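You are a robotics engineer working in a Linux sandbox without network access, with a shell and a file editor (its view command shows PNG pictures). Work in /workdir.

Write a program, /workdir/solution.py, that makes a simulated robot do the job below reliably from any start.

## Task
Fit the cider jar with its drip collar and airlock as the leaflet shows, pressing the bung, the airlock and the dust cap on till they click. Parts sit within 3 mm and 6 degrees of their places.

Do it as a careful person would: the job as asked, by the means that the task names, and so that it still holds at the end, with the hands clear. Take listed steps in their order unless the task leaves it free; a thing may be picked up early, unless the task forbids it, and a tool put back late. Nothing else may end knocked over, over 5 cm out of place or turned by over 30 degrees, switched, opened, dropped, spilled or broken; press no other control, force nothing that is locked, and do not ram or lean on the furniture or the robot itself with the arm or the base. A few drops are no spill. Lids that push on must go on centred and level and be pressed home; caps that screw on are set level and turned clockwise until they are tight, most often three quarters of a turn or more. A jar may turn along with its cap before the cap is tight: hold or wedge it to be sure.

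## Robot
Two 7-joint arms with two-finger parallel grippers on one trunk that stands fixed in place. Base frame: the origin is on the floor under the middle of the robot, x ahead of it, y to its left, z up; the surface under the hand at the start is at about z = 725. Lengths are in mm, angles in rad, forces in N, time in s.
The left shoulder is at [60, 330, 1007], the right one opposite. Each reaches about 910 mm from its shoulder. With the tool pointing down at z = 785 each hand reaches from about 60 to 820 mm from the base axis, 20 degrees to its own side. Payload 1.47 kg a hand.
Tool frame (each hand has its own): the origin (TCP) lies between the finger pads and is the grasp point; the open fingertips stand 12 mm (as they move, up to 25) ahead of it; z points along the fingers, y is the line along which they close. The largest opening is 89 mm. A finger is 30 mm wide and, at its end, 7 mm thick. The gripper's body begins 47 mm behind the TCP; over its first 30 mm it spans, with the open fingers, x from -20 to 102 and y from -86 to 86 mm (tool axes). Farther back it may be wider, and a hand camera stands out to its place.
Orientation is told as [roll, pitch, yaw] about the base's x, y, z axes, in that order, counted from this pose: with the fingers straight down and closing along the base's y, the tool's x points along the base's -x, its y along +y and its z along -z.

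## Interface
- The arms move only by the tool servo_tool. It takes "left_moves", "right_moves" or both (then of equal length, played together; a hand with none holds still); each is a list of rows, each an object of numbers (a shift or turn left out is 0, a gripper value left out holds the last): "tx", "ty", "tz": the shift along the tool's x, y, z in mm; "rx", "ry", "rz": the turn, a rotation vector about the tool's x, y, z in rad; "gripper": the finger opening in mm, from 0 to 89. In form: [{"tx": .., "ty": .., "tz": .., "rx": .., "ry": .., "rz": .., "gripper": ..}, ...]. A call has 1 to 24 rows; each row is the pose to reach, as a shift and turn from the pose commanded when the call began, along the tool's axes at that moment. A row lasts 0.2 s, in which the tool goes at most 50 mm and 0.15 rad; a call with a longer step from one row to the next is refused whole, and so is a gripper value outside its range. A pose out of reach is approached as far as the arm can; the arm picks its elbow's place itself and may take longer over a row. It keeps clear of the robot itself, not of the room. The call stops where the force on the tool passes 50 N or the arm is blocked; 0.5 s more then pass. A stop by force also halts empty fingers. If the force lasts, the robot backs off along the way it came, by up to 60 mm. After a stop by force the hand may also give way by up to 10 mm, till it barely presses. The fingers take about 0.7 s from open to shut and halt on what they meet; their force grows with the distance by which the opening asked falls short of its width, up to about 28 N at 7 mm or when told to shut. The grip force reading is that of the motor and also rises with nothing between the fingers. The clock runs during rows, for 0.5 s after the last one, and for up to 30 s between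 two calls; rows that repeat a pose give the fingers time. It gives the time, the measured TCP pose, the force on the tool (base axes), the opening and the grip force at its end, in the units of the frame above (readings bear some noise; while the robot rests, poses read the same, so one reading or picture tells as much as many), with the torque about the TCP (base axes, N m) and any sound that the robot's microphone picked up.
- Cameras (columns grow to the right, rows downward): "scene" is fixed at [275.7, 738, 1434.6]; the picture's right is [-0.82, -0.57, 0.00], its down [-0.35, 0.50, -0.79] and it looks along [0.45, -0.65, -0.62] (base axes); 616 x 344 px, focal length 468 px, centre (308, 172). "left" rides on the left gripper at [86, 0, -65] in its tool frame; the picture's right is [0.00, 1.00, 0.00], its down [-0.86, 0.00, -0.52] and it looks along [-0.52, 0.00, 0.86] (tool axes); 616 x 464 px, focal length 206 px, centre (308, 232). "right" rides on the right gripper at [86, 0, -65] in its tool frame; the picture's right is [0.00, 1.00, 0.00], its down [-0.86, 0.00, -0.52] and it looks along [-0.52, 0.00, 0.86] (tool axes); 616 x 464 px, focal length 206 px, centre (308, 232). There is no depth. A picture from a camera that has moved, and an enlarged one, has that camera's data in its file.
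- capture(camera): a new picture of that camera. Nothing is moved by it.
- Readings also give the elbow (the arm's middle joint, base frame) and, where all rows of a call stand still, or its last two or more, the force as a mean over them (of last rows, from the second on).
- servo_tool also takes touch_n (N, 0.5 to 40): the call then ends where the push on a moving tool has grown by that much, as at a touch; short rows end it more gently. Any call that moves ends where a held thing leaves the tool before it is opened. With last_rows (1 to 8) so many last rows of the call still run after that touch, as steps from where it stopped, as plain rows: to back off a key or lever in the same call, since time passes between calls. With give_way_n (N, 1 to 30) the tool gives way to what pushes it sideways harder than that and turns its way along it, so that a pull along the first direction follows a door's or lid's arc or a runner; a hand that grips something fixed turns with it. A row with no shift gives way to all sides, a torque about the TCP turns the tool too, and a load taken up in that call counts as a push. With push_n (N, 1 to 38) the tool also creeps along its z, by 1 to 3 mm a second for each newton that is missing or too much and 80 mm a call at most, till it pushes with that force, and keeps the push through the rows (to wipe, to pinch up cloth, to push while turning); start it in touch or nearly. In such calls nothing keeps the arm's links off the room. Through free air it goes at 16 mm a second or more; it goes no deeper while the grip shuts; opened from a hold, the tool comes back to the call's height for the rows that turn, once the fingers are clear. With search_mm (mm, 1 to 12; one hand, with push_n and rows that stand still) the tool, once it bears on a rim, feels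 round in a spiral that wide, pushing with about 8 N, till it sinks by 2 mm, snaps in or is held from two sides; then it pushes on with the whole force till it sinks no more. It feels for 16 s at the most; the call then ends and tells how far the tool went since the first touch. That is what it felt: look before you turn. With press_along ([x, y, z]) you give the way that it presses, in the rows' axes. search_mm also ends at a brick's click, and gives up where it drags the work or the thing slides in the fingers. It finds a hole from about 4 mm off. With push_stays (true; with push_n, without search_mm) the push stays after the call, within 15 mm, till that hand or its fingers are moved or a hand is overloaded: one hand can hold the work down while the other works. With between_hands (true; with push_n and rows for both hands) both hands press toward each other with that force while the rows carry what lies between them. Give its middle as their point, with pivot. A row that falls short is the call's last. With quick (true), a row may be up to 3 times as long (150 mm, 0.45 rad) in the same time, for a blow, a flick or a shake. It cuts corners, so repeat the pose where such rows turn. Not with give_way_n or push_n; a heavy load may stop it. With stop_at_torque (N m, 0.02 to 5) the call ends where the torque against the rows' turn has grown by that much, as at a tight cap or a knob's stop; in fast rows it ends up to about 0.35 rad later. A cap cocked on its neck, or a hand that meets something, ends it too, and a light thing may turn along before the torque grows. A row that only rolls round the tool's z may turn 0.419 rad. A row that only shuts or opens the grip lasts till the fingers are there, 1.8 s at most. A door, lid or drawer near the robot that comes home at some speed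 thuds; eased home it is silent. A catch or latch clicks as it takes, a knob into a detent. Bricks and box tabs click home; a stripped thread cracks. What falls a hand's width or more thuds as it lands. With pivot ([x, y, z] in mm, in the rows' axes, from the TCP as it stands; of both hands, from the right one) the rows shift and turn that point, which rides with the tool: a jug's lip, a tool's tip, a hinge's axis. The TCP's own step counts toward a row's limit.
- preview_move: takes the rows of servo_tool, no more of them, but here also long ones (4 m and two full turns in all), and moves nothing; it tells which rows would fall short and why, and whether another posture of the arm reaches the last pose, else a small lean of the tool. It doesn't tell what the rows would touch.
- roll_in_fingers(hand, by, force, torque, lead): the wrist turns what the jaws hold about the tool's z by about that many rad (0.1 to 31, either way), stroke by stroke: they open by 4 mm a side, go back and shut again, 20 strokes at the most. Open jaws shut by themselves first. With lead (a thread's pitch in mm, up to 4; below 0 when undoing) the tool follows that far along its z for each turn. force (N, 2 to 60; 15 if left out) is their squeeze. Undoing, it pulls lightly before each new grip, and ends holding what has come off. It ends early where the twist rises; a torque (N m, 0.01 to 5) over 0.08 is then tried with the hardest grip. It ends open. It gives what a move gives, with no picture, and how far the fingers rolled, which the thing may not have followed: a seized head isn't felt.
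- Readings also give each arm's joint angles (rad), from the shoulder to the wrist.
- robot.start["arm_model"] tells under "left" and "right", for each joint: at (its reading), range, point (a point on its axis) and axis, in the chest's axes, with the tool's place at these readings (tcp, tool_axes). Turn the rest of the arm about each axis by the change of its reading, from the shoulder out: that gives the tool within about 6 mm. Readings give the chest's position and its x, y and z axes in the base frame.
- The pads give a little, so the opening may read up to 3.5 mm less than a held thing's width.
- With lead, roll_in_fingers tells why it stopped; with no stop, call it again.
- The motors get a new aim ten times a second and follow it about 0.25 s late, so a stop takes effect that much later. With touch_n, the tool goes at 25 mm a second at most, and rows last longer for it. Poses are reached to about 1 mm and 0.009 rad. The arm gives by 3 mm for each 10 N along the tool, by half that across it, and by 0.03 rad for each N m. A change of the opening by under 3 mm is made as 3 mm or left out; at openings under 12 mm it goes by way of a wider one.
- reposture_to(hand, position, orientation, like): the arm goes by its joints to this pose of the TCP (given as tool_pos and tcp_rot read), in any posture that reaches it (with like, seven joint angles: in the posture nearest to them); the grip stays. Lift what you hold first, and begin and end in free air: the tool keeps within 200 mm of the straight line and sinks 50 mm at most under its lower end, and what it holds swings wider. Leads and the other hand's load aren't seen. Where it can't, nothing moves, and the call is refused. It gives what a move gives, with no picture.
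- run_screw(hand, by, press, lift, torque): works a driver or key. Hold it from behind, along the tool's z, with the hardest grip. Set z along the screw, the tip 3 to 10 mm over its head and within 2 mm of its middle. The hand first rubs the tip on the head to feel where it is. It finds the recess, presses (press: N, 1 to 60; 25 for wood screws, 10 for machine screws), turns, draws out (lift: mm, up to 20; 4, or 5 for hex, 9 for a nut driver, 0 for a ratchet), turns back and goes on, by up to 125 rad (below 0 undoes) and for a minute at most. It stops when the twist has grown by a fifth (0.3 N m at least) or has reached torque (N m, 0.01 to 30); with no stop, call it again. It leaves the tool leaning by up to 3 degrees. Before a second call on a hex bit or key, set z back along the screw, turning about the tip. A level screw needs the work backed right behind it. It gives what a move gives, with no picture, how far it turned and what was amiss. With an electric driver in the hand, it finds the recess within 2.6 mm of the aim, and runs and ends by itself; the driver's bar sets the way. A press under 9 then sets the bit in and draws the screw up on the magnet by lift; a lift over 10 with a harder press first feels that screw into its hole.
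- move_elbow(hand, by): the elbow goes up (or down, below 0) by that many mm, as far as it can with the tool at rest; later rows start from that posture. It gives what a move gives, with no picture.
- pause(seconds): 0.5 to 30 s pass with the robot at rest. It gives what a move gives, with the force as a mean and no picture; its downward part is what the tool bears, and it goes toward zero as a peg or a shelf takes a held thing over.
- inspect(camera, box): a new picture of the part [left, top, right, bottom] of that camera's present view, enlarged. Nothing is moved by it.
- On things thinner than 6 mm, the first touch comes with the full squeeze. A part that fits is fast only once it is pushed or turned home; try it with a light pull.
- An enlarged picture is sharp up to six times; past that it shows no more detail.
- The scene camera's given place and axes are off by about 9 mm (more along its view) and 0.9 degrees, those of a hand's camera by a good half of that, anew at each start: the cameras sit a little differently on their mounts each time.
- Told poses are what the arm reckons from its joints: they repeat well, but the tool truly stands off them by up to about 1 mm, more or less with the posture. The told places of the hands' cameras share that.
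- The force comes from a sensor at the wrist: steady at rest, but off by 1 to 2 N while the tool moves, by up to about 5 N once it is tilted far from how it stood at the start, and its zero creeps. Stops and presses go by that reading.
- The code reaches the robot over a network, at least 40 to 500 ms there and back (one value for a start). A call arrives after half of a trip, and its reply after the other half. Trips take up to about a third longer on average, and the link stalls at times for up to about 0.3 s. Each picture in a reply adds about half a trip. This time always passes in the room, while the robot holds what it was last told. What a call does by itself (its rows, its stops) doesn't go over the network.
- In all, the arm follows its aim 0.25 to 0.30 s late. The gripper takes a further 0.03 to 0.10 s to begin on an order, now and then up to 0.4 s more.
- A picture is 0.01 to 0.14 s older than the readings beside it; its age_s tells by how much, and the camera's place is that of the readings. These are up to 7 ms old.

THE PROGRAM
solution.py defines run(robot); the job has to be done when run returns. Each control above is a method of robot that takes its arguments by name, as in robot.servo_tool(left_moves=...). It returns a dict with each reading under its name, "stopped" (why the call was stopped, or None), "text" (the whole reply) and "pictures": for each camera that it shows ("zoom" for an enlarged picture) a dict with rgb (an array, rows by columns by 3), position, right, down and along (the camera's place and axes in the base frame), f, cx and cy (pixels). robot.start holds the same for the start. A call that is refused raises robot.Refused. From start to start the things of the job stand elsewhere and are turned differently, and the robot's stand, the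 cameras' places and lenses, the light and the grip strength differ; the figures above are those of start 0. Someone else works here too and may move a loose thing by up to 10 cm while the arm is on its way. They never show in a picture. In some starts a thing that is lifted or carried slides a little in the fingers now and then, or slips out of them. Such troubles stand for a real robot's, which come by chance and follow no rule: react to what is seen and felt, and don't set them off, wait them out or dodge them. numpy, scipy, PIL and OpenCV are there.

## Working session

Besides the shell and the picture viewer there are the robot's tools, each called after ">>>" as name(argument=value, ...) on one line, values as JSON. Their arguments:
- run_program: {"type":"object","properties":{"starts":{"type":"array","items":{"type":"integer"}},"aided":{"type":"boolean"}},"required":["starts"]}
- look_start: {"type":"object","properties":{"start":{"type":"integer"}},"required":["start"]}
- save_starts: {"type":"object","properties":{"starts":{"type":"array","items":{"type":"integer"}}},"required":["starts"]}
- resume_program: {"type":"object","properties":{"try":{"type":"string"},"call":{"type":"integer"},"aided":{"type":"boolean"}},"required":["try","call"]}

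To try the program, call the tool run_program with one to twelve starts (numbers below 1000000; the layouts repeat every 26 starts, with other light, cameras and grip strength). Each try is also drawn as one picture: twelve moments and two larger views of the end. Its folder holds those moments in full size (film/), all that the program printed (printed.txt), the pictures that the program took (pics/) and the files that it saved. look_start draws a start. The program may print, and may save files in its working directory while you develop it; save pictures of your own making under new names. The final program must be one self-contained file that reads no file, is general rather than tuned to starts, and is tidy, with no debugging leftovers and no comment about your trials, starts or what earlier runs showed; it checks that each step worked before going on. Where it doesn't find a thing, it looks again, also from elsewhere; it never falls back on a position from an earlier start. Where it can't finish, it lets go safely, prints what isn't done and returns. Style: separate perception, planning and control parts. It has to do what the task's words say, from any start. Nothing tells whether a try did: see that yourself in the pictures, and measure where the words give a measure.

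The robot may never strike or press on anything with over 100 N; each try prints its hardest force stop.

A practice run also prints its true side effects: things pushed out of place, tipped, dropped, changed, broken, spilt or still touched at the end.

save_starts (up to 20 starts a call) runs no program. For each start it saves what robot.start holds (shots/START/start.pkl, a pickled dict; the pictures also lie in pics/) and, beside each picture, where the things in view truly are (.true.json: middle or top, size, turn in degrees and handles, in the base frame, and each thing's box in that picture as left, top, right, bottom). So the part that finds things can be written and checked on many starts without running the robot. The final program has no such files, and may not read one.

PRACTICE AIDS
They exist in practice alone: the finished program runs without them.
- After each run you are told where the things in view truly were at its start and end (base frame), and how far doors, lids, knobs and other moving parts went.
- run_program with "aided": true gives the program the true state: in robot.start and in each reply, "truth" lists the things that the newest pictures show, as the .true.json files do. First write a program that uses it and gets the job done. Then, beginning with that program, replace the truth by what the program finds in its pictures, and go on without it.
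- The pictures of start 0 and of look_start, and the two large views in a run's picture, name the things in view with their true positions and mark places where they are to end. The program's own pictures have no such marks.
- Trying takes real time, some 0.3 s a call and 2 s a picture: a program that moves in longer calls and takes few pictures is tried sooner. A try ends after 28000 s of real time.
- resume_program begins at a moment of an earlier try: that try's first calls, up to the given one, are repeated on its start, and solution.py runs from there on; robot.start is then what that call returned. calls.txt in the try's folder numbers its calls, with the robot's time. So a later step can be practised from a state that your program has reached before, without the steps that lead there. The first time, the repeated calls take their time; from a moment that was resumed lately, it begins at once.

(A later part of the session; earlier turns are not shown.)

```bash
cd /workdir; cat dev/src/f_hand.py dev/src/g_bench.py
```

```text
# ======================================================================================
# Control: one arm with its gripper and camera
# ======================================================================================

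class Setback(Exception):
    """A step did not go as planned."""


class Refusal(Setback):
    """The robot did not begin a move."""


class Hand:
    """Carries out moves and takes pictures; raises Setback where a move is cut short."""

    def __init__(self, robot, side, sounds):
        self.robot, self.side = robot, side
        self.sounds = sounds            # every snap and pop that either hand has heard
        self.chain = Chain(robot.start["arm_model"][side], robot.start["chest position"])
        self.reply = robot.start
        self.mount = CAMERA
        self.bias = pose()              # the tool as pictures place it, against the readings
        self.free_force = np.zeros(3)
        self.held = None                # the part between the fingers, in the tool frame
        self.earlier = 0                # so many of the sounds came before the present push

    def reading(self, name):
        return np.array(self.reply[f"{self.side}_{name}"], float)

    @property
    def pose(self):
        axes = Rotation.from_euler("xyz", self.reading("tcp_rot")).as_matrix() @ FINGERS_DOWN
        return pose(self.reading("tool_pos"), axes) @ self.bias

    @property
    def posture(self):
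        return self.reading("joint angles") * self.chain.signs

    @property
    def opening(self):
        return float(self.reading("gripper_width"))

    def _call(self, control, **arguments):
        """Runs a control of the robot; tells whether it ended at a touch that was asked for."""
        try:
            self.reply = control(**arguments)
        except self.robot.Refused as refusal:
            raise Refusal(f"a move was refused: {refusal}") from refusal
        self.sounds += re.findall("snap|pop", self.reply.get("heard") or "")
        if self.held and self.opening < 2 * self.held.shape.radius - 6:
            self.held = None
            raise Setback("it left the fingers")
        reason = self.reply["stopped"]
        if not reason or ("left the tool" in reason and not self.held):     # it was only pressed on
            return False
        if "as much as was asked" not in reason:
            raise Setback(reason)
        return True

    def _servo(self, rows, **options):
        return self._call(self.robot.servo_tool, **{f"{self.side}_moves": rows}, **options)

    @staticmethod
    def _row(shift, spin=(0.0, 0.0, 0.0)):
        return dict(zip(("tx", "ty", "tz", "rx", "ry", "rz"), map(float, (*shift, *spin))))

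    def travel(self, postures):
        self.bias = pose()
        for posture in postures:
            try:
                self._reposture(posture)
            except Refusal:
                for stage in np.linspace(self.posture, posture, 4)[1:]:
                    self._reposture(stage)

    def _reposture(self, posture):
        tool = self.chain.tool(posture)
        self._call(self.robot.reposture_to, hand=self.side, position=tool[:3, 3].tolist(),
                   orientation=roll_pitch_yaw(tool[:3, :3] @ FINGERS_DOWN),
                   like=(posture * self.chain.signs).tolist())

    def move(self, target, stride=15.0, touch=None):
        """Goes straight to a pose, `stride` mm to a row; tells whether a touch ended the move."""
        distance, angle = gap(self.pose, target)
        count = max(1, math.ceil(distance / stride), math.ceil(angle / 0.06))
        if count > 22:
            middle, = between(self.pose, target, [0.5])
            return self.move(middle, stride, touch) or self.move(target, stride, touch)
        change = inverse(self.pose) @ target
        shares = [*np.arange(1, count) / count, 1, 1, 1]
        rows = [self._row(share * change[:3, 3], share * turn_vector(change[:3, :3]))
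                for share in shares]
        return self._servo(rows, **({"touch_n": touch} if touch else {}))

    def withdraw(self, distance=HOVER):
        self.move(shifted(self.pose, distance * way_out(self.pose)))

    def nudge(self, shift=(0, 0, 0), spin=(0, 0, 0)):
        """Shifts and turns the pose last asked for, in base axes; gives the push on the tool."""
        self._servo([self._row(*np.array([shift, spin]) @ self.pose[:3, :3])] * 3)
        return self.reading("mean force") - self.free_force

    def tare(self):
        """Takes the present force as that of free air, and starts to listen anew."""
        self.free_force = self.free_force + self.nudge()
        self.earlier = len(self.sounds)

    def push(self, goal, limit, click=np.inf):
        """Pushes down in steps till a click, the height of a pose or a force, most gently where
        the click is due; gives the shift and the turn that take the load off again.

        A sideways force or a tilt would lever the bung out. So the steps give way sideways, lean
        toward the shoulder, from which the yielding joints let the tool drift, and keep the axes
        of that pose."""
        inward = unit((self.chain.shoulder - self.pose[:3, 3]) * (1, 1, 0))
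        asked, turned, force = self.pose[:3, 3], np.zeros(3), np.zeros(3)
        for _ in range(70):
            if self.heard("snap", "pop") or self.pose[2, 3] < goal[2, 3] or force[2] > limit:
                break
            depth = 0.6 if click < force[2] < click + 6 else 1.5
            step = 0.22 * force * (1, 1, 0) + depth * (0.15 * inward - UP)
            spin = np.clip(0.6 * turn_vector(goal[:3, :3] @ self.pose[:3, :3].T), -0.005, 0.005)
            asked, turned, force = asked + step, turned + spin, self.nudge(step, spin)
        return self.pose[:3, 3] - asked, -turned

    def sink(self, goal):
        """Goes down to the height of a pose by feel, guided by light contacts, or till a click."""
        for _ in range(4):
            if not self.move(at_height(self.pose, goal[2, 3]), 2.0, touch=3):
                break
            touched = self.pose[2, 3]
            if touched < goal[2, 3] + 4 or self.heard("snap"):
                break
            self.nudge(*self.push(at_height(goal, touched - 3), 6.0))
            if self.pose[2, 3] > touched - 2:
                break

    def heard(self, *sounds):
        return any(sound in self.sounds[self.earlier:] for sound in sounds)

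    def grip(self, opening):
        self._servo([{"gripper": float(np.clip(opening, 0, FULL_OPENING))}])

    def grasp(self, held):
        width = 2 * held.shape.radius
        self.grip(width - 9)
        if not width - 6 < self.opening < width + 2.5:
            self.grip(width + PLAY)
            raise Setback("the fingers did not close on it")
        self.held = held

    def release(self):
        shape, self.held = self.held.shape, None
        if shape is FLOAT:      # it falls the last bit, and straighter if the fingers barely part
            self.grip(2 * shape.radius + 3)
        self.grip(2 * shape.radius + PLAY)

    def view(self):
        return self._seen(self.robot.capture(camera=self.side)["pictures"][self.side])

    def close_view(self, point, size):
        """An enlarged view of about `size` mm round a point."""
        return self._seen(self._enlarged(point, size))

    def outlook(self, tool):
        """A view that tells what lies in sight from a tool pose, without a true picture."""
        picture = taken_from(self.robot.start["pictures"][self.side], tool)
        return View(picture, self.mount, self.opening)

    def _seen(self, picture):
        view = View(picture, self.mount, self.opening + 0.1)
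        self.bias = self.bias @ inverse(self.pose) @ view.tool
        return view

    def _enlarged(self, point, size):
        whole = self.outlook(self.pose)
        height = whole.size[1]
        rows = np.clip(size * whole.scale(point), height / 7, height - 2)
        half = whole.size / height * rows / 2
        centre = np.clip(whole.project(point), half, whole.size - half)
        box = [int(edge) for edge in (*(centre - half), *(centre + half))]
        return self.robot.inspect(camera=self.side, box=box)["pictures"]["zoom"]

    def calibrate(self):
        """Finds where the camera truly sits; tells whether the pictures bore that out."""
        pictures, openings = [], []
        for opening in (25, 70):
            self.grip(opening)
            pictures.append(self._enlarged(apply(self.pose, (0, 0, 5)), max(65, opening + 15)))
            openings.append(self.opening + 0.1)
        self.mount, fit = calibrate_mount(pictures, openings)
        return fit.support > 0.55


# ======================================================================================
# Control: both arms at the bench, and what they know of it
# ======================================================================================

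class Bench:
    """Sends one arm at a time over the table, the other one parked, and finds things with it."""

    def __init__(self, robot):
        self.sounds = []
        self.hands = [Hand(robot, side, self.sounds) for side in ("left", "right")]
        self.lookouts = list(itertools.product(self.hands, LOOKOUTS))
        self.calibrated = False
        self.tints = {}
        self.survey = None
        self.jar = None
        self.fitted = []

    @property
    def stack(self):
        """The jar and the parts that are home on it."""
        return [seated(shape, self.jar) for shape in (JAR, *self.fitted)] if self.jar else []

    @property
    def carrier(self):
        return next((hand for hand in self.hands if hand.held), None)

    @property
    def clicks(self):
        """How many fits have snapped in and not popped out again."""
        return self.sounds.count("snap") - self.sounds.count("pop")

    def other(self, hand):
        return self.hands[hand is self.hands[0]]

    def planner(self, hand, *bodies):
        spheres = parked_spheres(self.other(hand).chain)
        return Planner(hand.chain, Obstacles(self.survey, [*self.stack, *bodies], spheres))

    def go_to_spot(self, hand, spot):
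        goal = post(hand.chain, spot)
        if np.abs(hand.posture - goal).max() < 0.1:
            return
        if spot is not PARK:
            self.go_to_spot(self.other(hand), PARK)
        route = None
        if self.survey:
            route = self.planner(hand).route(hand.posture, goal, hand.opening, hand.held)
        if not route and hand.pose[2, 3] < TALLEST + 35:
            hand.move(at_height(hand.pose, TALLEST + 45), touch=8)
        hand.travel(route or blind_route(hand.chain, hand.posture, goal))

    def go_near(self, hand, stance, tool, opening, *bodies):
        """Travels to a tool pose near a stance; tells whether there was a way."""
        route = self.planner(hand, *bodies).route_to(hand.posture, stance, tool, opening, hand.held)
        if route is None:
            return False
        self.go_to_spot(self.other(hand), PARK)
        if not hand.held:
            hand.grip(opening)
        hand.travel(route)
        return True

    def reach_for(self, body, holds, opening, height):
        """Takes the handiest arm to a height above where it has a body on the jar at one of some
        poses in its tool frame, the first if it can; gives the hand and the stance."""
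        clear = upright(body.shape, body.foot + 6 * UP)
        options = [(stance.cost + 0.4 * rank, stance, hand)
                   for hand in self.hands for rank, hold in enumerate(holds)
                   for stance in self.planner(hand, body).placings(hold, [clear], (opening,))[:6]]
        for _, stance, hand in sorted(options, key=lambda option: option[0]):
            if self.go_near(hand, stance, raised(stance.tool, height), WIDE, body):
                return hand, stance
        raise Setback("no arm gets at the top of the jar")

    def park(self):
        for hand in self.hands:
            self.go_to_spot(hand, PARK)

    def _calibrate(self):
        self.park()
        for hand in self.hands:
            for spot in LOOKOUTS:
                self.go_to_spot(hand, spot)
                if hand.calibrate():
                    break
        self.calibrated = True

    def look_round(self):
        """Surveys the table from all lookouts and finds the jar."""
        if not self.calibrated:
            self._calibrate()
        sortings = []
        for hand, spot in self.lookouts:
            self.go_to_spot(hand, spot)
            if not hand.held and hand.opening < 65:
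                hand.grip(WIDE)
            view = hand.view()
            if hand not in self.tints:
                self.tints[hand] = table_tint(view)
            sortings.append(Colours(view, self.tints[hand]))
        self.survey, self.jar = Survey(sortings), None
        firm = self.fitted[:1]
        unsure = PARTS[len(firm):len(self.fitted) + 1]
        self.jar = self._search(JAR, lambda view, place: recognise_jar(view, place, firm, unsure))
        if self.jar is None:
            raise Setback("the jar was not found")
        self.survey.spot(PARTS[len(self.fitted) + bool(self.carrier):], self.stack)

    def find_on_table(self, shape):
        """A part on the table, or None."""
        stack = self.stack
        return self._search(shape, lambda view, place: recognise_part(view, shape, place, stack))

    def find_on_jar(self, shape, hand=None):
        """A part on the jar, or None: as a hand sees it from where it is, else from right above."""
        home = seated(shape, self.jar)
        if hand is None:
            highest = upright(shape, home.at(SEATS[shape].depth))
            hand, _ = self.reach_for(highest, sighting_holds(shape), WIDE, 0)
        view = hand.close_view(home.top, 110)
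        body, fit = recognise_on_jar(view, home, self.stack)
        return body if self._confirmed(hand, view, body, fit) else None

    def _search(self, shape, recognise):
        """Looks closely at a thing's likely places, from one lookout after another. Labels and
        drawings can pass for a part, so a middling fit counts only if there is no better one."""
        height = JAR.height + 8 * len(self.fitted) if shape is JAR else 15.0
        for rank in range(3):
            found = []
            for place in self.survey.places.get(shape, ()):
                point = np.append(place[:2], TABLE + height)
                hand, spot = self.lookouts[self.survey.best_views(shape, point, self.stack)[rank]]
                self.go_to_spot(hand, spot)
                view = hand.close_view(point, 130)
                body, fit = recognise(view, place)
                if self._confirmed(hand, view, body, fit):
                    found.append((body, fit))
                    if fit.support > LEAST_SUPPORT[shape] + 0.1:
                        break
            if found:
                body, _ = best_of(found)
                self.survey.clear(body)
                return body
        return None

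    def _confirmed(self, hand, view, body, fit):
        """Whether both its edges and its colour bear a fitted body out."""
        return (fit.sure and fit.support > LEAST_SUPPORT[body.shape]
                and colour_share(view, self.tints[hand], body, self.stack) > 0.35)
```

```bash
cd /workdir; cat dev/src/a_geometry.py; grep -n "def sight_float" -A28 dev/src/c_find.py
```

```text
"""Fit the cider jar with its drip collar, bung, airlock, float and dust cap.

Lengths are in mm, angles in rad and forces in N. Poses are 4 x 4 matrices in the base frame
unless a name says otherwise. The file has five parts: geometry, perception, planning, control
and the job itself.
"""
import contextlib
import copy
import itertools
import math
import re
from dataclasses import dataclass
from functools import cached_property, lru_cache

import cv2
import numpy as np
from scipy.spatial.transform import Rotation

# ======================================================================================
# Geometry: poses, the shapes of the parts and the shape of the hand
# ======================================================================================

TABLE = 725.0
UP = np.array([0.0, 0.0, 1.0])
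FINGERS_DOWN = np.diag([-1.0, 1.0, -1.0])
FULL_OPENING = 89.0


def unit(v):
    v = np.asarray(v, float)
    return v / (np.linalg.norm(v, axis=-1, keepdims=True) + 1e-12)


def heading(angle):
    return np.array([math.cos(angle), math.sin(angle), 0.0])


def bearing(v):
    return math.atan2(v[1], v[0])


def angle_between(a, b):
    return math.acos(np.clip(unit(a) @ unit(b), -1.0, 1.0))


def turn(vector):
    """The rotation matrix of a rotation vector."""
    return cv2.Rodrigues(np.array(vector, float))[0]


def turn_vector(matrix):
    return Rotation.from_matrix(matrix).as_rotvec()


def roll_pitch_yaw(axes):
    yaw = bearing(axes[:, 0])
    rest = turn(-yaw * UP) @ axes
    return [math.atan2(-rest[1, 2], rest[1, 1]), math.atan2(-rest[2, 0], rest[0, 0]), yaw]


def pose(position=(0.0, 0.0, 0.0), axes=None):
    result = np.eye(4)
    result[:3, 3] = position
    if axes is not None:
        result[:3, :3] = axes
    return result


def inverse(frame):
    return pose(-frame[:3, :3].T @ frame[:3, 3], frame[:3, :3].T)


def shifted(frame, shift):
    return pose(frame[:3, 3] + shift, frame[:3, :3])


def raised(frame, height):
    return shifted(frame, height * UP)


def at_height(frame, height):
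    return raised(frame, height - frame[2, 3])


def turned_about(pivot, vector):
    """The motion that turns things about a point."""
    axes = turn(vector)
    return pose(pivot - axes @ pivot, axes)


def apply(frame, points):
    return np.asarray(points, float) @ frame[:3, :3].T + frame[:3, 3]


def between(start, end, shares):
    """Poses on the straight way from one pose to another."""
    spin = turn_vector(start[:3, :3].T @ end[:3, :3])
    return [pose(start[:3, 3] + share * (end[:3, 3] - start[:3, 3]),
                 start[:3, :3] @ turn(share * spin)) for share in shares]


def gap(start, end):
    """The distance and the angle between two poses."""
    cosine = (np.trace(start[:3, :3].T @ end[:3, :3]) - 1) / 2
    return np.linalg.norm(end[:3, 3] - start[:3, 3]), math.acos(np.clip(cosine, -1.0, 1.0))


def leaning(azimuth, tilt):
    """Tool axes with the fingers leaning toward an azimuth and the camera on that side."""
    out = heading(azimuth)
    x = math.sin(tilt) * UP + math.cos(tilt) * out
    z = math.sin(tilt) * out - math.cos(tilt) * UP
    return np.column_stack([x, np.cross(z, x), z])


@dataclass(frozen=True, eq=False)
class Shape:
    """A solid of revolution, the way up it stands on the finished jar."""
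    name: str
    profile: tuple          # (radius, height) corners, counter-clockwise
    rings: tuple            # (radius, height) of the edges that show in a picture
    stripe: tuple = None    # (radius, height) of a dark line round it

    @cached_property
    def radius(self):
        return max(r for r, _ in self.profile)

    @cached_property
    def height(self):
        return max(z for _, z in self.profile)

    @cached_property
    def _section(self):
        image = np.zeros((int(10 * self.height) + 21, int(10 * self.radius) + 11), np.uint8)
        cv2.fillPoly(image, [np.round(10 * np.array(self.profile)).astype(np.int32) + (0, 10)], 1)
        return cv2.erode(image, np.ones((3, 3), np.uint8)).astype(bool)

    def contains(self, r, z):
        rows, columns = self._section.shape
        return self._section[np.clip(10 * z + 10.5, 0, rows - 1).astype(int),
                             np.clip(10 * r + 0.5, 0, columns - 1).astype(int)]

    @cached_property
    def _distances(self):
        image = np.ones((int(2 * self.height) + 401, int(2 * self.radius) + 201), np.uint8)
        outer = [(0.0, 0.0)] + self.outside + [(0.0, self.height)]
        cv2.fillPoly(image, [np.round(2 * np.array(outer)).astype(np.int32) + (0, 200)], 0)
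        return (cv2.distanceTransform(image, cv2.DIST_L2, 5)
                - cv2.distanceTransform(1 - image, cv2.DIST_L2, 5)) / 2

    def distance(self, r, z):
        """The distance to the solid with its hollows filled; it levels off at 100 mm."""
        rows, columns = self._distances.shape
        return self._distances[np.clip(2 * z + 200.5, 0, rows - 1).astype(int),
                               np.clip(2 * r + 0.5, 0, columns - 1).astype(int)]

    @cached_property
    def outside(self):
        """The corners of the outer wall, from the bottom up."""
        heights = [z for _, z in self.profile]
        first = len(heights) - 1 - heights[::-1].index(0) if heights[-1] else 1
        return list(self.profile[first:heights.index(self.height) + 1])


JAR = Shape(
    "cider jar",
    ((0, 0), (72, 0), (76, 4), (76, 92), (73, 106), (65, 119), (52, 129), (37, 135.5), (22, 139),
     (22, 163.5), (20.5, 165), (17.9, 165), (16.4, 163.5), (16.4, 130), (0, 130)),
    rings=((22, 163.5), (20.5, 165), (17.9, 165), (16.4, 163.5)))
COLLAR = Shape(
    "drip collar",
    ((24, 0), (28, 0), (29, 1), (29, 15), (28, 16), (24, 16), (23, 15), (23, 1)),
    rings=((29, 1), (29, 15), (28, 16), (24, 16), (23, 15), (23, 1)))
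BUNG = Shape(
    "bung",
    ((5.2, 0), (14.35, 0), (18.65, 34), (6.7, 34), (5.2, 32.5)),
    rings=((5.2, 0), (14.35, 0), (18.65, 34), (6.7, 34), (5.2, 32.5)))
AIRLOCK = Shape(
    "airlock",
    ((0, 0), (4, 0), (5, 2), (5, 30.3), (18.5, 30.3), (18.5, 85), (16.3, 85), (16.3, 33), (0, 33)),
    rings=((4, 0), (18.5, 30.3), (18.5, 85), (16.3, 85)),
    stripe=(18.6, 54.3))
FLOAT = Shape(
    "float",
    ((11, 0), (12.5, 0), (12.5, 38.5), (11, 40), (0, 40), (0, 38), (11, 38)),
    rings=((11, 38), (11, 0), (12.5, 0), (12.5, 38.5), (11, 40)))
CAP = Shape(
    "dust cap",
    ((19, 0), (22, 0), (22, 12.8), (20.8, 14), (0, 14), (0, 12), (19, 12)),
    rings=((19, 12), (19, 0), (22, 0), (22, 12.8), (20.8, 14)))
PARTS = (COLLAR, BUNG, AIRLOCK, FLOAT, CAP)


@dataclass(frozen=True, eq=False)
class Body:
    """A shape somewhere: the middle of its lower end and the direction of its upper end."""
    shape: Shape
    foot: np.ndarray
    axis: np.ndarray

    def at(self, height):
        return self.foot + height * self.axis

    @property
    def centre(self):
        return self.at(self.shape.height / 2)

    @property
    def top(self):
        return self.at(self.shape.height)

    @property
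    def tilt(self):
        return angle_between(self.axis, UP)

    @property
    def lowest(self):
        return min(self.at(z)[2] - r * math.sin(self.tilt) for r, z in self.shape.outside)

    @property
    def flipped(self):
        return Body(self.shape, self.top, -self.axis)

    def moved(self, motion):
        return Body(self.shape, apply(motion, self.foot), motion[:3, :3] @ self.axis)

    def polar(self, points):
        """The points' distances from the axis and their heights along it."""
        offset = points - self.foot
        z = offset @ self.axis
        return np.sqrt(np.maximum(np.einsum("...i,...i", offset, offset) - z * z, 0.0)), z

    def distance(self, points):
        return self.shape.distance(*self.polar(points))

    def circle(self, radius, height, count):
        """Points on a circle round the axis, and its tangents there."""
        a = unit(np.cross(self.axis, (0.31, 0.83, 0.46)))
        b = np.cross(self.axis, a)
        angles = np.linspace(0, 2 * math.pi, count, endpoint=False)[:, None]
        return (self.at(height) + radius * (np.cos(angles) * a + np.sin(angles) * b),
                np.cos(angles) * b - np.sin(angles) * a)


def upright(shape, foot):
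    return Body(shape, np.array(foot, float), UP)


def with_top_at(shape, top, axis=UP):
    return Body(shape, top - shape.height * axis, axis)


@dataclass(frozen=True)
class Seat:
    """Where a part belongs, and how it is put there."""
    host: Shape         # the thing that it goes into or over
    height: float       # of its lower end above the table
    depth: float        # of its lower end under the host's top
    free: float         # so much of its lower end must be clear of the fingers
    pitch: float        # the angle between fingers and part that suits best
    force: float        # it clicks home at a little more than this; 0 where it rests loose


SEATS = {
    COLLAR: Seat(JAR, 138.0, 27.0, 2.0, 0.1, 0.0),
    BUNG: Seat(JAR, 150.0, 15.0, 20.0, 0.1, 18.0),
    AIRLOCK: Seat(BUNG, 154.5, 29.5, 42.0, 1.4, 13.0),
    FLOAT: Seat(AIRLOCK, 187.0, 52.5, 28.0, 0.45, 0.0),
    CAP: Seat(AIRLOCK, 228.0, 11.5, 1.5, 0.45, 7.0),
}


def seated(shape, jar):
    return jar if shape is JAR else upright(shape, jar.at(SEATS[shape].height))


def fingertip(opening):
    """How far the fingertips stand ahead of the TCP; the fingers swing on 55 mm links."""
    return math.sqrt(55.0 ** 2 - (opening / 2 - 8.9) ** 2) - 29.95


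def finger_boxes(opening):
    """(lowest corner, highest corner) of the fingers and their links, in the tool frame."""
    tip, y = fingertip(opening), opening / 2
    one_side = [((-15.5, y, tip - 40), (15.5, y + 7, tip)),
                ((-9, y + 5, tip - 45), (9, y + 14, tip - 13)),
                ((-16, y + 3, tip - 62), (16, y + 26, tip - 38))]
    return one_side + [((x0, -y1, z0), (x1, -y0, z1)) for (x0, y0, z0), (x1, y1, z1) in one_side]


PALM = ((-22, -55, -100), (22, 55, -47))
CAMERA = pose((86, 0, -65), np.array([[0, 1, 0], [-0.8564, 0, -0.5163], [-0.5163, 0, 0.8564]]).T)


298:def sight_float(view, jar):
299-    """The float as it stands in the airlock, and its shift from the middle of the airlock's rim."""
300-    airlock, home = seated(AIRLOCK, jar), seated(FLOAT, jar)
301-    (airlock,), rim = fit_upright(view, [airlock], [home], 6.0)
302-    home = home.moved(rim.motion)
303-    (body,), fit = fit_bodies([view], [home], [slide(way, 4.0) for way in np.eye(3)[:2]], [airlock])
304-    return body, (body.foot - home.foot) * (rim.sure and fit.sure)
305-
306-
307-def fit_in_hand(view, held, reach=5.0, twist=0.16):
308-    """Fits a part between the fingers, which may have slid, turned or been squashed there."""
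309-    tool = view.tool
310-    x, y, z = tool[:3, :3].T
311-    body = held.moved(tool)
312-    squash = min(1.0, (view.opening + 0.5) / (2 * held.shape.radius)) if held.shape is BUNG else 1.0
313-    widened = copy.copy(view)
314-    widened.opening = view.opening / squash
315-
316-    def edges_of(view, motion):
317-        moved = body.moved(motion)
318-        edges = visible_edges(widened, [moved])
319-        across = (edges.points - moved.centre) @ y
320-        return Edges(edges.points - (1 - squash) * across[:, None] * y, edges.tangents, edges.dark)
321-
322-    step = max(1.0, reach / 8)
323-    freedoms = [slide(x, reach, step), slide(z, reach, step), slide(y, 0.9),
324-                swing(y, twist, 0.04 * step), swing(np.cross(y, body.axis), 0.03)]
325-    fit = EdgeFitter([view], edges_of, body.centre, freedoms).best()
326-    return body.moved(inverse(tool) @ fit.motion), fit
```

```bash
cd /workdir; cat dev/src/e_plan.py; ls; ls tries | tail -20; cat dev/rec.py
```

```text
# ======================================================================================
# Planning: grasps, stances and routes
# ======================================================================================

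PITCHES = np.arange(-12, 12) * math.pi / 12
AZIMUTHS = np.arange(32) * math.pi / 16
PLAY = 14.0         # the fingers open this much wider than a part
WIDE = 70.0         # their opening for looking out between them
HOVER = 70.0        # a hand comes in from this far above
SHOVE = 90.0        # a part that is hemmed in is pushed this far
MARGINS = (18.0, 7.0)       # routes keep this clear of everything: where they can, and at least
PARK = (300, 340, 1110, 0.2)        # x, y to the arm's own side, z and the tool's tilt
LOOKOUTS = ((430, 340, 1080, 0.54), (780, 330, 1070, 0.6), (760, 80, 1070, 0.6),
            (430, 110, 1080, 0.54))


@lru_cache
def post(chain, spot):
    """An arm's posture for a spot high above the table."""
    x, y, z, tilt = spot
    return chain.easiest(pose((x, y * chain.outward, z), leaning(0, tilt)))


def parked_spheres(chain):
    """Centres and radii of spheres that cover a parked arm and its hand."""
    posture = post(chain, PARK)
    arm, (centres, radii) = chain.spheres(posture), hand_spheres([FULL_OPENING])
    return (np.vstack([arm[0], apply(chain.tool(posture), [*centres[radii > 0], (0, 0, -10)])]),
            np.concatenate([arm[1], radii[radii > 0], [55]]))


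def finger_points(opening):
    return np.array([(x, y, z) for low, high in finger_boxes(opening)
                     for x in (low[0], 0, high[0]) for y in (low[1], high[1])
                     for z in (low[2], high[2])])


def hand_spheres(openings, held=None):
    """Centres and radii of spheres that cover the hand and its load, in the tool frame."""
    knuckle = max(openings) / 4 + 45
    bulk = np.array([(0, 0, -112, 44), (0, 0, -70, 27), (-35, 0, -103, 22), (55, 0, -102, 24),
                     *((x, side * y, z, r) for side in (1, -1) for x, y, z, r in
                       ((0, 27, -70, 26), (0, knuckle, -68, 19), (86, 14, -73, 24)))])
    points = [finger_points(opening) for opening in openings]
    if held is not None:
        points += [held.circle(r, z, 10)[0] for r, z in held.shape.outside]
    points = np.vstack(points)
    return np.vstack([bulk[:, :3], points]), np.append(bulk[:, 3], np.zeros(len(points)))


def way_out(tool):
    """The most upward direction in which open fingers slide clear of a part."""
    return unit(UP - tool[..., 2:3, 1] * tool[..., :3, 1])


class Obstacles:
    """The surveyed heights, the table's sides, known bodies and the other arm."""

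    def __init__(self, survey, bodies, spheres):
        self.bodies, self.spheres = bodies, spheres
        self.sides = survey.low[1] - 30, survey.high[1] + 30
        heights = np.where(GRID[..., 0] < survey.low[0] + 80, TABLE, survey.heights)
        self.levels = np.arange(TABLE + 10, TALLEST + 1, 10, dtype=np.float32)
        free = [(heights <= level - 10).astype(np.uint8) for level in self.levels]
        cells = np.dstack([cv2.distanceTransform(plane, cv2.DIST_L2, 5) for plane in free])
        self.planes = np.minimum(cells, 40) * CELL

    def distance(self, points):
        """The distance from some points to the nearest obstacle other than the table."""
        above = np.maximum(points[..., 2:].astype(np.float32) - self.levels, 0)
        distance = np.sqrt((in_grid(self.planes, points) ** 2 + above ** 2).min(-1)) - 5
        distance = np.minimum(distance, np.minimum(points[..., 1] - self.sides[0],
                                                   self.sides[1] - points[..., 1]))
        for body in self.bodies:
            distance = np.minimum(distance, body.distance(points))
        for centre, radius in zip(*self.spheres):
            distance = np.minimum(distance, np.linalg.norm(points - centre, axis=-1) - radius - 10)
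        return distance

    def free_places(self, near, count):
        """Roomy places on the table for setting a part down, the handiest first."""
        places = MIDDLE[::3, ::3].reshape(-1, 2)
        room = self.distance(on_level(places, TABLE + 5))
        costs = (np.maximum(130 - room, 0) ** 2 / 12 + np.linalg.norm(places - near[:2], axis=1) / 3
                 + np.linalg.norm(places - (540, 0), axis=1))
        chosen = []
        for _ in range(count):
            chosen.append(places[costs.argmin()])
            costs[np.linalg.norm(places - chosen[-1], axis=1) < 120] = np.inf
        return chosen


@lru_cache
def contact_map(shape, pitch):
    """Places for a part's middle between the fingers, and how well the pads hold it at each."""
    tip = fingertip(2 * shape.radius)
    centres = np.stack(np.meshgrid(np.arange(-39, 40.0), 0.0, np.arange(-30, 35.0) + tip), -1)
    centres = centres.reshape(-1, 3)
    heights = np.arange(0.5, shape.height)
    wall = heights[shape.distance(np.full_like(heights, shape.radius), heights) < 1.6]
    x, _, z = (centres[:, None] + (wall[:, None] - shape.height / 2) * held_axis(pitch)).T
    inside = np.min([15 - abs(x), tip - z, z - tip + 36], axis=0)
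    quality = np.clip(inside, 0, 7).sum(0)
    off_middle = np.linalg.norm(centres - (0, 0, tip - 12), axis=1)
    return centres, np.minimum(quality, 130) - 0.02 * off_middle ** 2, quality


def held_axis(pitch):
    return np.array([math.sin(pitch), 0.0, -math.cos(pitch)])


def best_hold(shape, pitch, floors):
    """The best pose for a part in the tool frame, and its quality, that keeps the fingers above
    some floors, each a normal in the tool frame and a depth under the part's middle."""
    centres, merit, quality = contact_map(shape, pitch)
    corners = np.vstack([finger_points(2 * shape.radius + play) for play in (0, PLAY)])
    for normal, depth in floors:
        merit = np.where(centres @ normal - depth <= (corners @ normal).min(), merit, -np.inf)
    best, axis = merit.argmax(), held_axis(pitch)
    return (Body(shape, centres[best] - shape.height / 2 * axis, axis),
            quality[best] * np.isfinite(merit[best]))


def aligned(axes, held, body):
    """The tool pose, turned least from some axes, that puts a held part in the place of a body."""
    axis = axes @ held.axis
    axes = turn(unit(np.cross(axis, body.axis)) * angle_between(axis, body.axis)) @ axes
    return pose(body.foot - axes @ held.foot, axes)


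def holding(held, body, azimuth):
    """The tool pose that puts a held part in the place of a body, from one side of it."""
    side = np.cross(body.axis, UP) if abs(body.axis[2]) < 0.99 else np.cross(body.axis, (1, 0, 0))
    frame = np.column_stack([np.cross(unit(side), body.axis), unit(side), body.axis])
    return aligned(frame @ leaning(azimuth, math.atan2(held.axis[0], -held.axis[2])), held, body)


def hold_depth(held):
    """How deep the fingers take a part into its host, or over it."""
    if held.shape is FLOAT:
        free = ((finger_points(2 * FLOAT.radius) - held.foot) @ held.axis).min()
        return float(np.clip(free - 3, 12, 30))
    return SEATS[held.shape].depth - 3 * (held.shape is CAP)


def pressing_holds(shape):
    """An opening, and a part's poses in the tool frame, for pressing on it from above.

    The cap is pressed in its middle with one corner of a fingertip, so that no lever acts on the
    bung; the other parts are pressed on their rims with both fingertips."""
    if shape is CAP:
        contacts = [((-14.6, side * 6.6, fingertip(0) - 0.4), unit((0.94, -0.2 * side, -0.26)))
                    for side in (1, -1)]
        return 0.0, [with_top_at(shape, point, axis) for point, axis in contacts]
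    opening = 28.0 if shape is AIRLOCK else 14.0
    return opening, [with_top_at(shape, (x, 0, fingertip(opening)), held_axis(pitch))
                     for x, pitch in ((0.0, 0.0), (-15.0, 0.5), (-15.0, 0.9))]


def sighting_holds(shape):
    """A part's poses in the tool frame for a slanting look at it from above."""
    return [with_top_at(shape, (25, 0, 54), held_axis(pitch)) for pitch in (0.0, 0.9, 1.3)]


CUP_HOLD = Body(AIRLOCK, np.array([-51.0, 0.0, 12.0]), held_axis(math.pi / 2))  # under the cap


def in_stages(chain, postures):
    """The way through some postures, cut into moves that the arm will follow closely: short
    ones, at whose end the wrist is not much lower than it was, or than the tool."""
    stages = []
    for start, end in zip(postures, postures[1:]):
        for count in math.ceil(np.abs(end - start).max() / 0.8) + np.arange(8):
            way = np.linspace(start, end, count + 1)
            wrist, tool = chain.frames(way)[:, (4, 7), 2, 3].T
            if (wrist[1:] > np.minimum(wrist[:-1], tool[1:]) - 40).all():
                break
        stages.extend(way[1:])
    return stages


def blind_route(chain, start, goal):
    """A route between two high postures that asks least of an unseen room: it keeps the hand
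    high and the elbow in."""
    def drawback(way):
        postures = np.vstack([np.linspace(a, b, 20) for a, b in zip(way, way[1:])])
        centres, radii = chain.spheres(postures)
        dip = max(TALLEST + 25 - chain.tool(postures)[:, 2, 3].min(), 0)
        return (chain.outward * centres[..., 1] + radii).max() + 10 * dip + 12 * len(way)

    swung = np.where(np.arange(7) % 2, start, goal)
    lifted = (start + goal) / 2 - (0, 0, 0, 0.7, 0, 0, 0)
    ways = [start, goal], [start, swung, goal], [start, lifted, goal]
    return in_stages(chain, min(ways, key=drawback))


@dataclass(frozen=True, eq=False)
class Stance:
    """A tool pose, the posture to take it in, and the part that the hand holds there."""
    cost: float
    tool: np.ndarray
    posture: np.ndarray
    held: Body

    @property
    def body(self):
        return self.held.moved(self.tool)


class Planner:
    """Plans for one arm among obstacles."""

    def __init__(self, chain, obstacles):
        self.chain, self.obstacles = chain, obstacles

    def _clearances(self, centres, radii):
        """How far some spheres are from the obstacles, and from the table."""
        return self.obstacles.distance(centres) - radii, centres[..., 2] - radii - TABLE

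    def _room(self, centres, radii):
        return np.minimum(*self._clearances(centres, radii)).min(-1)

    def stances(self, tools, helds, openings, extra=0.0):
        """The usable ones of some tool poses, the best first."""
        if not len(tools):
            return []
        tools = np.array(tools)
        centres, radii = hand_spheres(openings)
        centres = centres @ tools[:, :3, :3].transpose(0, 2, 1) + tools[:, None, :3, 3]
        costs = np.zeros(len(tools)) + extra
        for back in (0, 25, 50, HOVER):
            room, height = self._clearances(centres + back * way_out(tools)[:, None], radii)
            tight = np.maximum(18 - np.where(radii > 0, np.minimum(room, height), room + 6), 0)
            costs += (tight ** 2 * np.where(radii > 0, 1 / 300, 1 / 6000)).sum(1)
            costs[(room.min(1) < 0.5) | (height.min(1) < 1)] = np.inf
        usable = np.flatnonzero(np.isfinite(costs))
        postures = self.chain.postures(tools[usable])
        strains = self.chain.strain(postures)
        order = np.argsort(strains, axis=1)[:, :24:2]
        postures = np.nan_to_num(np.take_along_axis(postures, order[..., None], 1))
        room = self._room(*self.chain.spheres(postures))
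        strains = (np.take_along_axis(strains, order, 1) + np.maximum(25 - room, 0) ** 2 / 500
                   + np.where(room < 0, np.inf, 0))
        found = [Stance(costs[i] + strain.min(), tools[i], posture[strain.argmin()], helds[i])
                 for i, strain, posture in zip(usable, strains, postures) if strain.min() < np.inf]
        return sorted(found, key=lambda stance: stance.cost)

    def placings(self, held, bodies, openings=None):
        """Stances that put a held part in the place of one of some bodies."""
        tools = [holding(held, body, azimuth) for body in bodies
                 for azimuth in (AZIMUTHS if abs(body.axis[2]) > 0.7 else (0, math.pi))]
        tools = [tool for tool in tools if tool[2, 2] < 0.35]
        width = 2 * held.shape.radius
        return self.stances(tools, [held] * len(tools), openings or (width, width + PLAY))

    def grasps(self, body, pitch, floor):
        """Stances that take a body at a pitch, with the fingers above a floor of its next place."""
        shape, tools, helds, costs = body.shape, [], [], []
        for azimuth in AZIMUTHS:
            up = holding(Body(shape, np.zeros(3), held_axis(pitch)), body, azimuth)[2, :3]
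            if up[2] > 0.1 or up[0] < -0.65:
                continue
            held, quality = best_hold(shape, pitch, [floor, (up, body.centre[2] - body.lowest - 2)])
            if quality > 14:
                tools.append(holding(held, body, azimuth))
                helds.append(held)
                costs.append(15 / quality + 2 * up[1] ** 2 + 2 * min(up[0], 0) ** 2)
        width = 2 * shape.radius
        return self.stances(tools, helds, (width, width + PLAY), np.array(costs))

    def _room_along(self, start, goal, spheres):
        """The least clearance at each of some postures between two."""
        postures = np.linspace(start, goal, 2 + int(np.abs(goal - start).max() / 0.03))
        tools = self.chain.tool(postures)
        centres = spheres[0] @ tools[:, :3, :3].transpose(0, 2, 1) + tools[:, None, :3, 3]
        hand = self._room(centres, spheres[1])
        return np.minimum(hand, self._room(*self.chain.spheres(postures)) + 15)

    def route(self, start, goal, opening, held=None):
        """Postures that lead clear of everything from one posture to another, or None."""
        spheres = hand_spheres([opening], held)
        for margin, stops in itertools.product(MARGINS, ([], [post(self.chain, LOOKOUTS[0])])):
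            way = self._way(start, stops, goal, spheres, margin)
            if way:
                return in_stages(self.chain, way)
        return None

    def _way(self, start, stops, goal, spheres, margin):
        """The lowest way up, across and down that keeps a margin, or as much as its ends have."""
        margins = [min(margin, self._room_along(end, end, spheres).min() - 4)
                   for end in (start, goal)]

        def lifts(posture, least):
            found, tool = [(0, posture)], self.chain.tool(posture)
            for height in (40, 80, 130, 190, 260, 330):
                higher = self.chain.follow(found[-1][1], raised(tool, height), 3)
                if higher is None or self._room_along(posture, higher, spheres).min() < least:
                    break
                found.append((height, higher))
            return found

        pairs = itertools.product(*map(lifts, (start, goal), margins))
        for (_, first), (_, last) in sorted(pairs, key=lambda pair: pair[0][0] + pair[1][0]):
            way = [first, *stops, last]
            room = np.concatenate([self._room_along(a, b, spheres) for a, b in zip(way, way[1:])])
            growth = 3 * np.arange(len(room))
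            needed = np.minimum(margins[0] + growth, margins[1] + growth[::-1])
            if (room >= np.minimum(needed, margin)).all():
                return [start, *way, goal]
        return None

    def route_to(self, start, stance, tool, opening, held=None):
        """A route to a tool pose near a stance, from which a straight move leads to the stance."""
        goal = self.chain.follow(stance.posture, tool)
        return None if goal is None else self.route(start, goal, opening, held)


def fitting_options(planner, body, jar):
    """Ways for one arm to take a part straight to its seat: (cost, grasp stance)."""
    shape, seat, options = body.shape, SEATS[body.shape], []
    for pitch in PITCHES[(PITCHES > -0.3) & (PITCHES < 1.85)]:
        grasps = planner.grasps(body, pitch, (held_axis(pitch), shape.height / 2 - seat.free))
        ends = grasps and planner.placings(grasps[0].held, [release_pose(grasps[0].held, jar)])
        options += [(grasp.cost + end.cost + 0.6 * (pitch - seat.pitch) ** 2, grasp)
                    for grasp in grasps[:4] for end in ends[:1]]
    return options


def release_pose(held, jar):
    """Where a held part is when the fingers let it go."""
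    body = seated(held.shape, jar)
    return upright(held.shape, body.at(SEATS[held.shape].depth - hold_depth(held)))


def staging_kinds(shape):
    """The ways of setting a part down, the best first; a tipped one falls the last bit."""
    return ("lying", "tipped") if shape is AIRLOCK else ("upright", "lying", "tipped")


def resting_poses(shape, places, kind):
    if kind == "upright":
        return [standing(shape, place) for place in places]
    lift = pose(12 * UP * (kind == "tipped"))
    return [lying(shape, place, azimuth).moved(lift)
            for place in places for azimuth in AZIMUTHS[::2]]


def staging_options(planner, body, kind):
    """Ways for one arm to set a part down elsewhere: (cost, grasp stance)."""
    shape, options = body.shape, []
    goals = resting_poses(shape, planner.obstacles.free_places(body.centre, 3), kind)
    for pitch, side in itertools.product(PITCHES, (0,) if kind == "upright" else (0, math.pi)):
        up = holding(Body(shape, np.zeros(3), held_axis(pitch)), goals[0], side)[2, :3]
        if up[2] > -0.3 or up[0] < -0.65:
            continue
        grasps = planner.grasps(body, pitch, (up, goals[0].centre[2] - TABLE - 2))
        ends = grasps and planner.placings(grasps[0].held, goals)
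        options += [(grasp.cost + end.cost, grasp) for grasp in grasps[:4] for end in ends[:1]]
    return options


def shoving_tools(contact, azimuth):
    """Poses for shut fingers that skim the table at a place, their backs toward an azimuth."""
    tools = []
    for side, tilt, x in itertools.product((-1.87, -1.57, -1.27, 1.27, 1.57, 1.87),
                                           np.arange(-0.5, 1.0, 0.12), (-9, 0, 9)):
        axes = leaning(azimuth + side, tilt)
        tool = pose(contact - axes @ (x, 0, fingertip(0) - 6), axes)
        tools.append(raised(tool, TABLE + 3 - apply(tool, finger_points(0))[:, 2].min()))
    return tools


def shoving_options(planner, body):
    """Ways for shut fingers to push a part on the table into the open, lengthwise if it lies:
    (cost, stance, shift)."""
    shape, options = body.shape, []
    stands = abs(body.axis[2]) > 0.7
    half = shape.radius if stands else shape.height / 2
    for azimuth in AZIMUTHS[::2] if stands else bearing(body.axis) + np.array([0, math.pi]):
        way = heading(azimuth)
        lane = planner.obstacles.distance(body.centre + np.linspace(0, (SHOVE + half) * way, 10))
        if lane.min() < min(lane[0], shape.radius) - 6:
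            continue
        tools = shoving_tools(body.centre - (half + 22) * way, azimuth)
        for stance in planner.stances(tools, [None] * len(tools), (0.0,))[:12]:
            passed = [shifted(stance.tool, share * SHOVE * way) for share in (0.25, 0.5, 0.75, 1)]
            ends = planner.stances(passed, [None] * len(passed), (0.0,))
            reached = planner.chain.follow(stance.posture, passed[-1]) is not None
            if reached and len(ends) == len(passed):
                cost = stance.cost + ends[-1].cost - min(lane[-1], 80) / 20
                options.append((cost, stance, SHOVE * way))
    return options


__pycache__
dev
pics
runs
shots
solution.py
start0


# ---------------------------------------------------------------- dev recorder
import pickle as _pickle, time as _time, sys as _sys
np.set_printoptions(precision=2, suppress=True, linewidth=190)
_LOG = []; _VIEWS = []; _OUT = open('trace.txt', 'w'); _T0 = _time.time()
def _say(*a): print('%3d' % (len(_LOG) - 1), *a, file=_OUT, flush=True)
_print = print
def print(*a, **k):
    _print(*a, **k)
    if not k: _say('!!!', *a)
class _Rec:
    def __init__(self, robot):
        self._r = robot; self.Refused = robot.Refused; self.start = robot.start
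        _LOG.append(('start', {}, robot.start))
    def __getattr__(self, name):
        f = getattr(self._r, name)
        def call(**kw):
            r = f(**kw); _LOG.append((name, kw, {**r, 'pictures': {k: {**p, 'rgb': None} for k, p in r.get('pictures', {}).items()}}))
            if r.get('heard') or r.get('stopped'): _say('    <<', r.get('heard') or '', (r.get('stopped') or '')[:60])
            return r
        return call
def _truth(shape):
    for _, _, r in _LOG[::-1][:1]:
        for t in r.get('truth', []):
            if t['name'] == shape.name: return np.array(t['centre'], float)
def _overlay(v, bs, others=()):
    im = v.rgb[:, :, ::-1].copy(); e = visible_edges(v, bs, others)
    if len(e.points):
        px, n, o, f = match_edges(v, e, 2.5)
        for u, oo, ff in zip(px, o, f): cv2.circle(im, tuple(np.round(u).astype(int)), 1, (0, 255, 0) if abs(oo) < 1 and ff > .6 else (0, 255, 255) if ff > .6 else (0, 0, 255), -1)
    return im
_DEPTH = [0]
def _wrapfit(name):
    f = globals()[name]
    def g(view, *a, **k):
        _DEPTH[0] += 1; t = _time.time()
        try: b, fit = f(view, *a, **k)
        finally: _DEPTH[0] -= 1
        if not _DEPTH[0]:
            bs = b if isinstance(b, list) else [b]; x = ''
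            if name == 'fit_in_hand':
                x = 'shift %s turn %.1f' % (b.centre - a[0].centre, math.degrees(angle_between(b.axis, a[0].axis))); bs = [b.moved(view.tool)]
            tr = _truth(bs[0].shape)
            _say('   ', name, bs[0].shape.name, bs[0].centre, bs[0].axis, 'sup %.2f n %d ev %.0f' % (fit.support, fit.count, fit.evidence), x, '' if tr is None else 'ERR %s' % (bs[0].centre - tr), '%.1fs' % (_time.time() - t))
            cv2.imwrite('o%03d_%s.jpg' % (len(_LOG) - 1, name), _overlay(view, bs))
        return b, fit
    globals()[name] = g
for _n in 'recognise_part recognise_jar recognise_on_jar refit_resting fit_in_hand fit_upright fit_freely'.split(): _wrapfit(_n)
def _wrapm(cls, name, post=None):
    f = getattr(cls, name)
    def g(self, *a, **k):
        if not post: _say(name, *[x.shape.name if isinstance(x, Body) else x.name if isinstance(x, Shape) else x.side if isinstance(x, Hand) else '' for x in a], 't=%.0f real %.0f' % (next(r['time_s'] for _, _, r in _LOG[::-1] if 'time_s' in r), _time.time() - _T0))
        r = f(self, *a, **k)
        if post: post(self, a, r)
        return r
    setattr(cls, name, g)
for _n in 'shove fetch pick deliver insert lower press reseat set_down back_off finish'.split(): _wrapm(Job, _n)
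for _n in 'look_round find_on_jar find_on_table'.split(): _wrapm(Bench, _n)
_wrapm(Hand, 'nudge', lambda s, a, r: _say('      nudge', np.array(a[0] if a else (0,0,0), float), (1000 * np.array(a[1]) @ s.pose[:3, :3]).round(1) if len(a) > 1 else '', 'at', s.pose[:3, 3], 'F', r))
_wrapm(Hand, 'grip', lambda s, a, r: _say('      grip', s.side, '%.1f -> %.1f' % (a[0], s.opening), s.reading('grip_force')))
_wrapm(Hand, 'calibrate', lambda s, a, r: _say('calibrate', r, s.mount[:3, 3]))
_seen = Hand._seen
def _seen2(self, picture):
    v = _seen(self, picture); _VIEWS.append((len(_LOG) - 1, self.side, {a: b for a, b in v.__dict__.items() if a != 'rgb'})); return v
Hand._seen = _seen2
_run = run
def run(robot):
    try: _run(_Rec(robot))
    finally:
        _LOG[0] = ('start', {}, {**_LOG[0][2], 'pictures': {k: {**p, 'rgb': None} for k, p in _LOG[0][2]['pictures'].items()}})
        _pickle.dump(_LOG, open('calls.pkl', 'wb')); _pickle.dump(_VIEWS, open('views.pkl', 'wb'))ls: cannot access 'tries': No such file or directory
```

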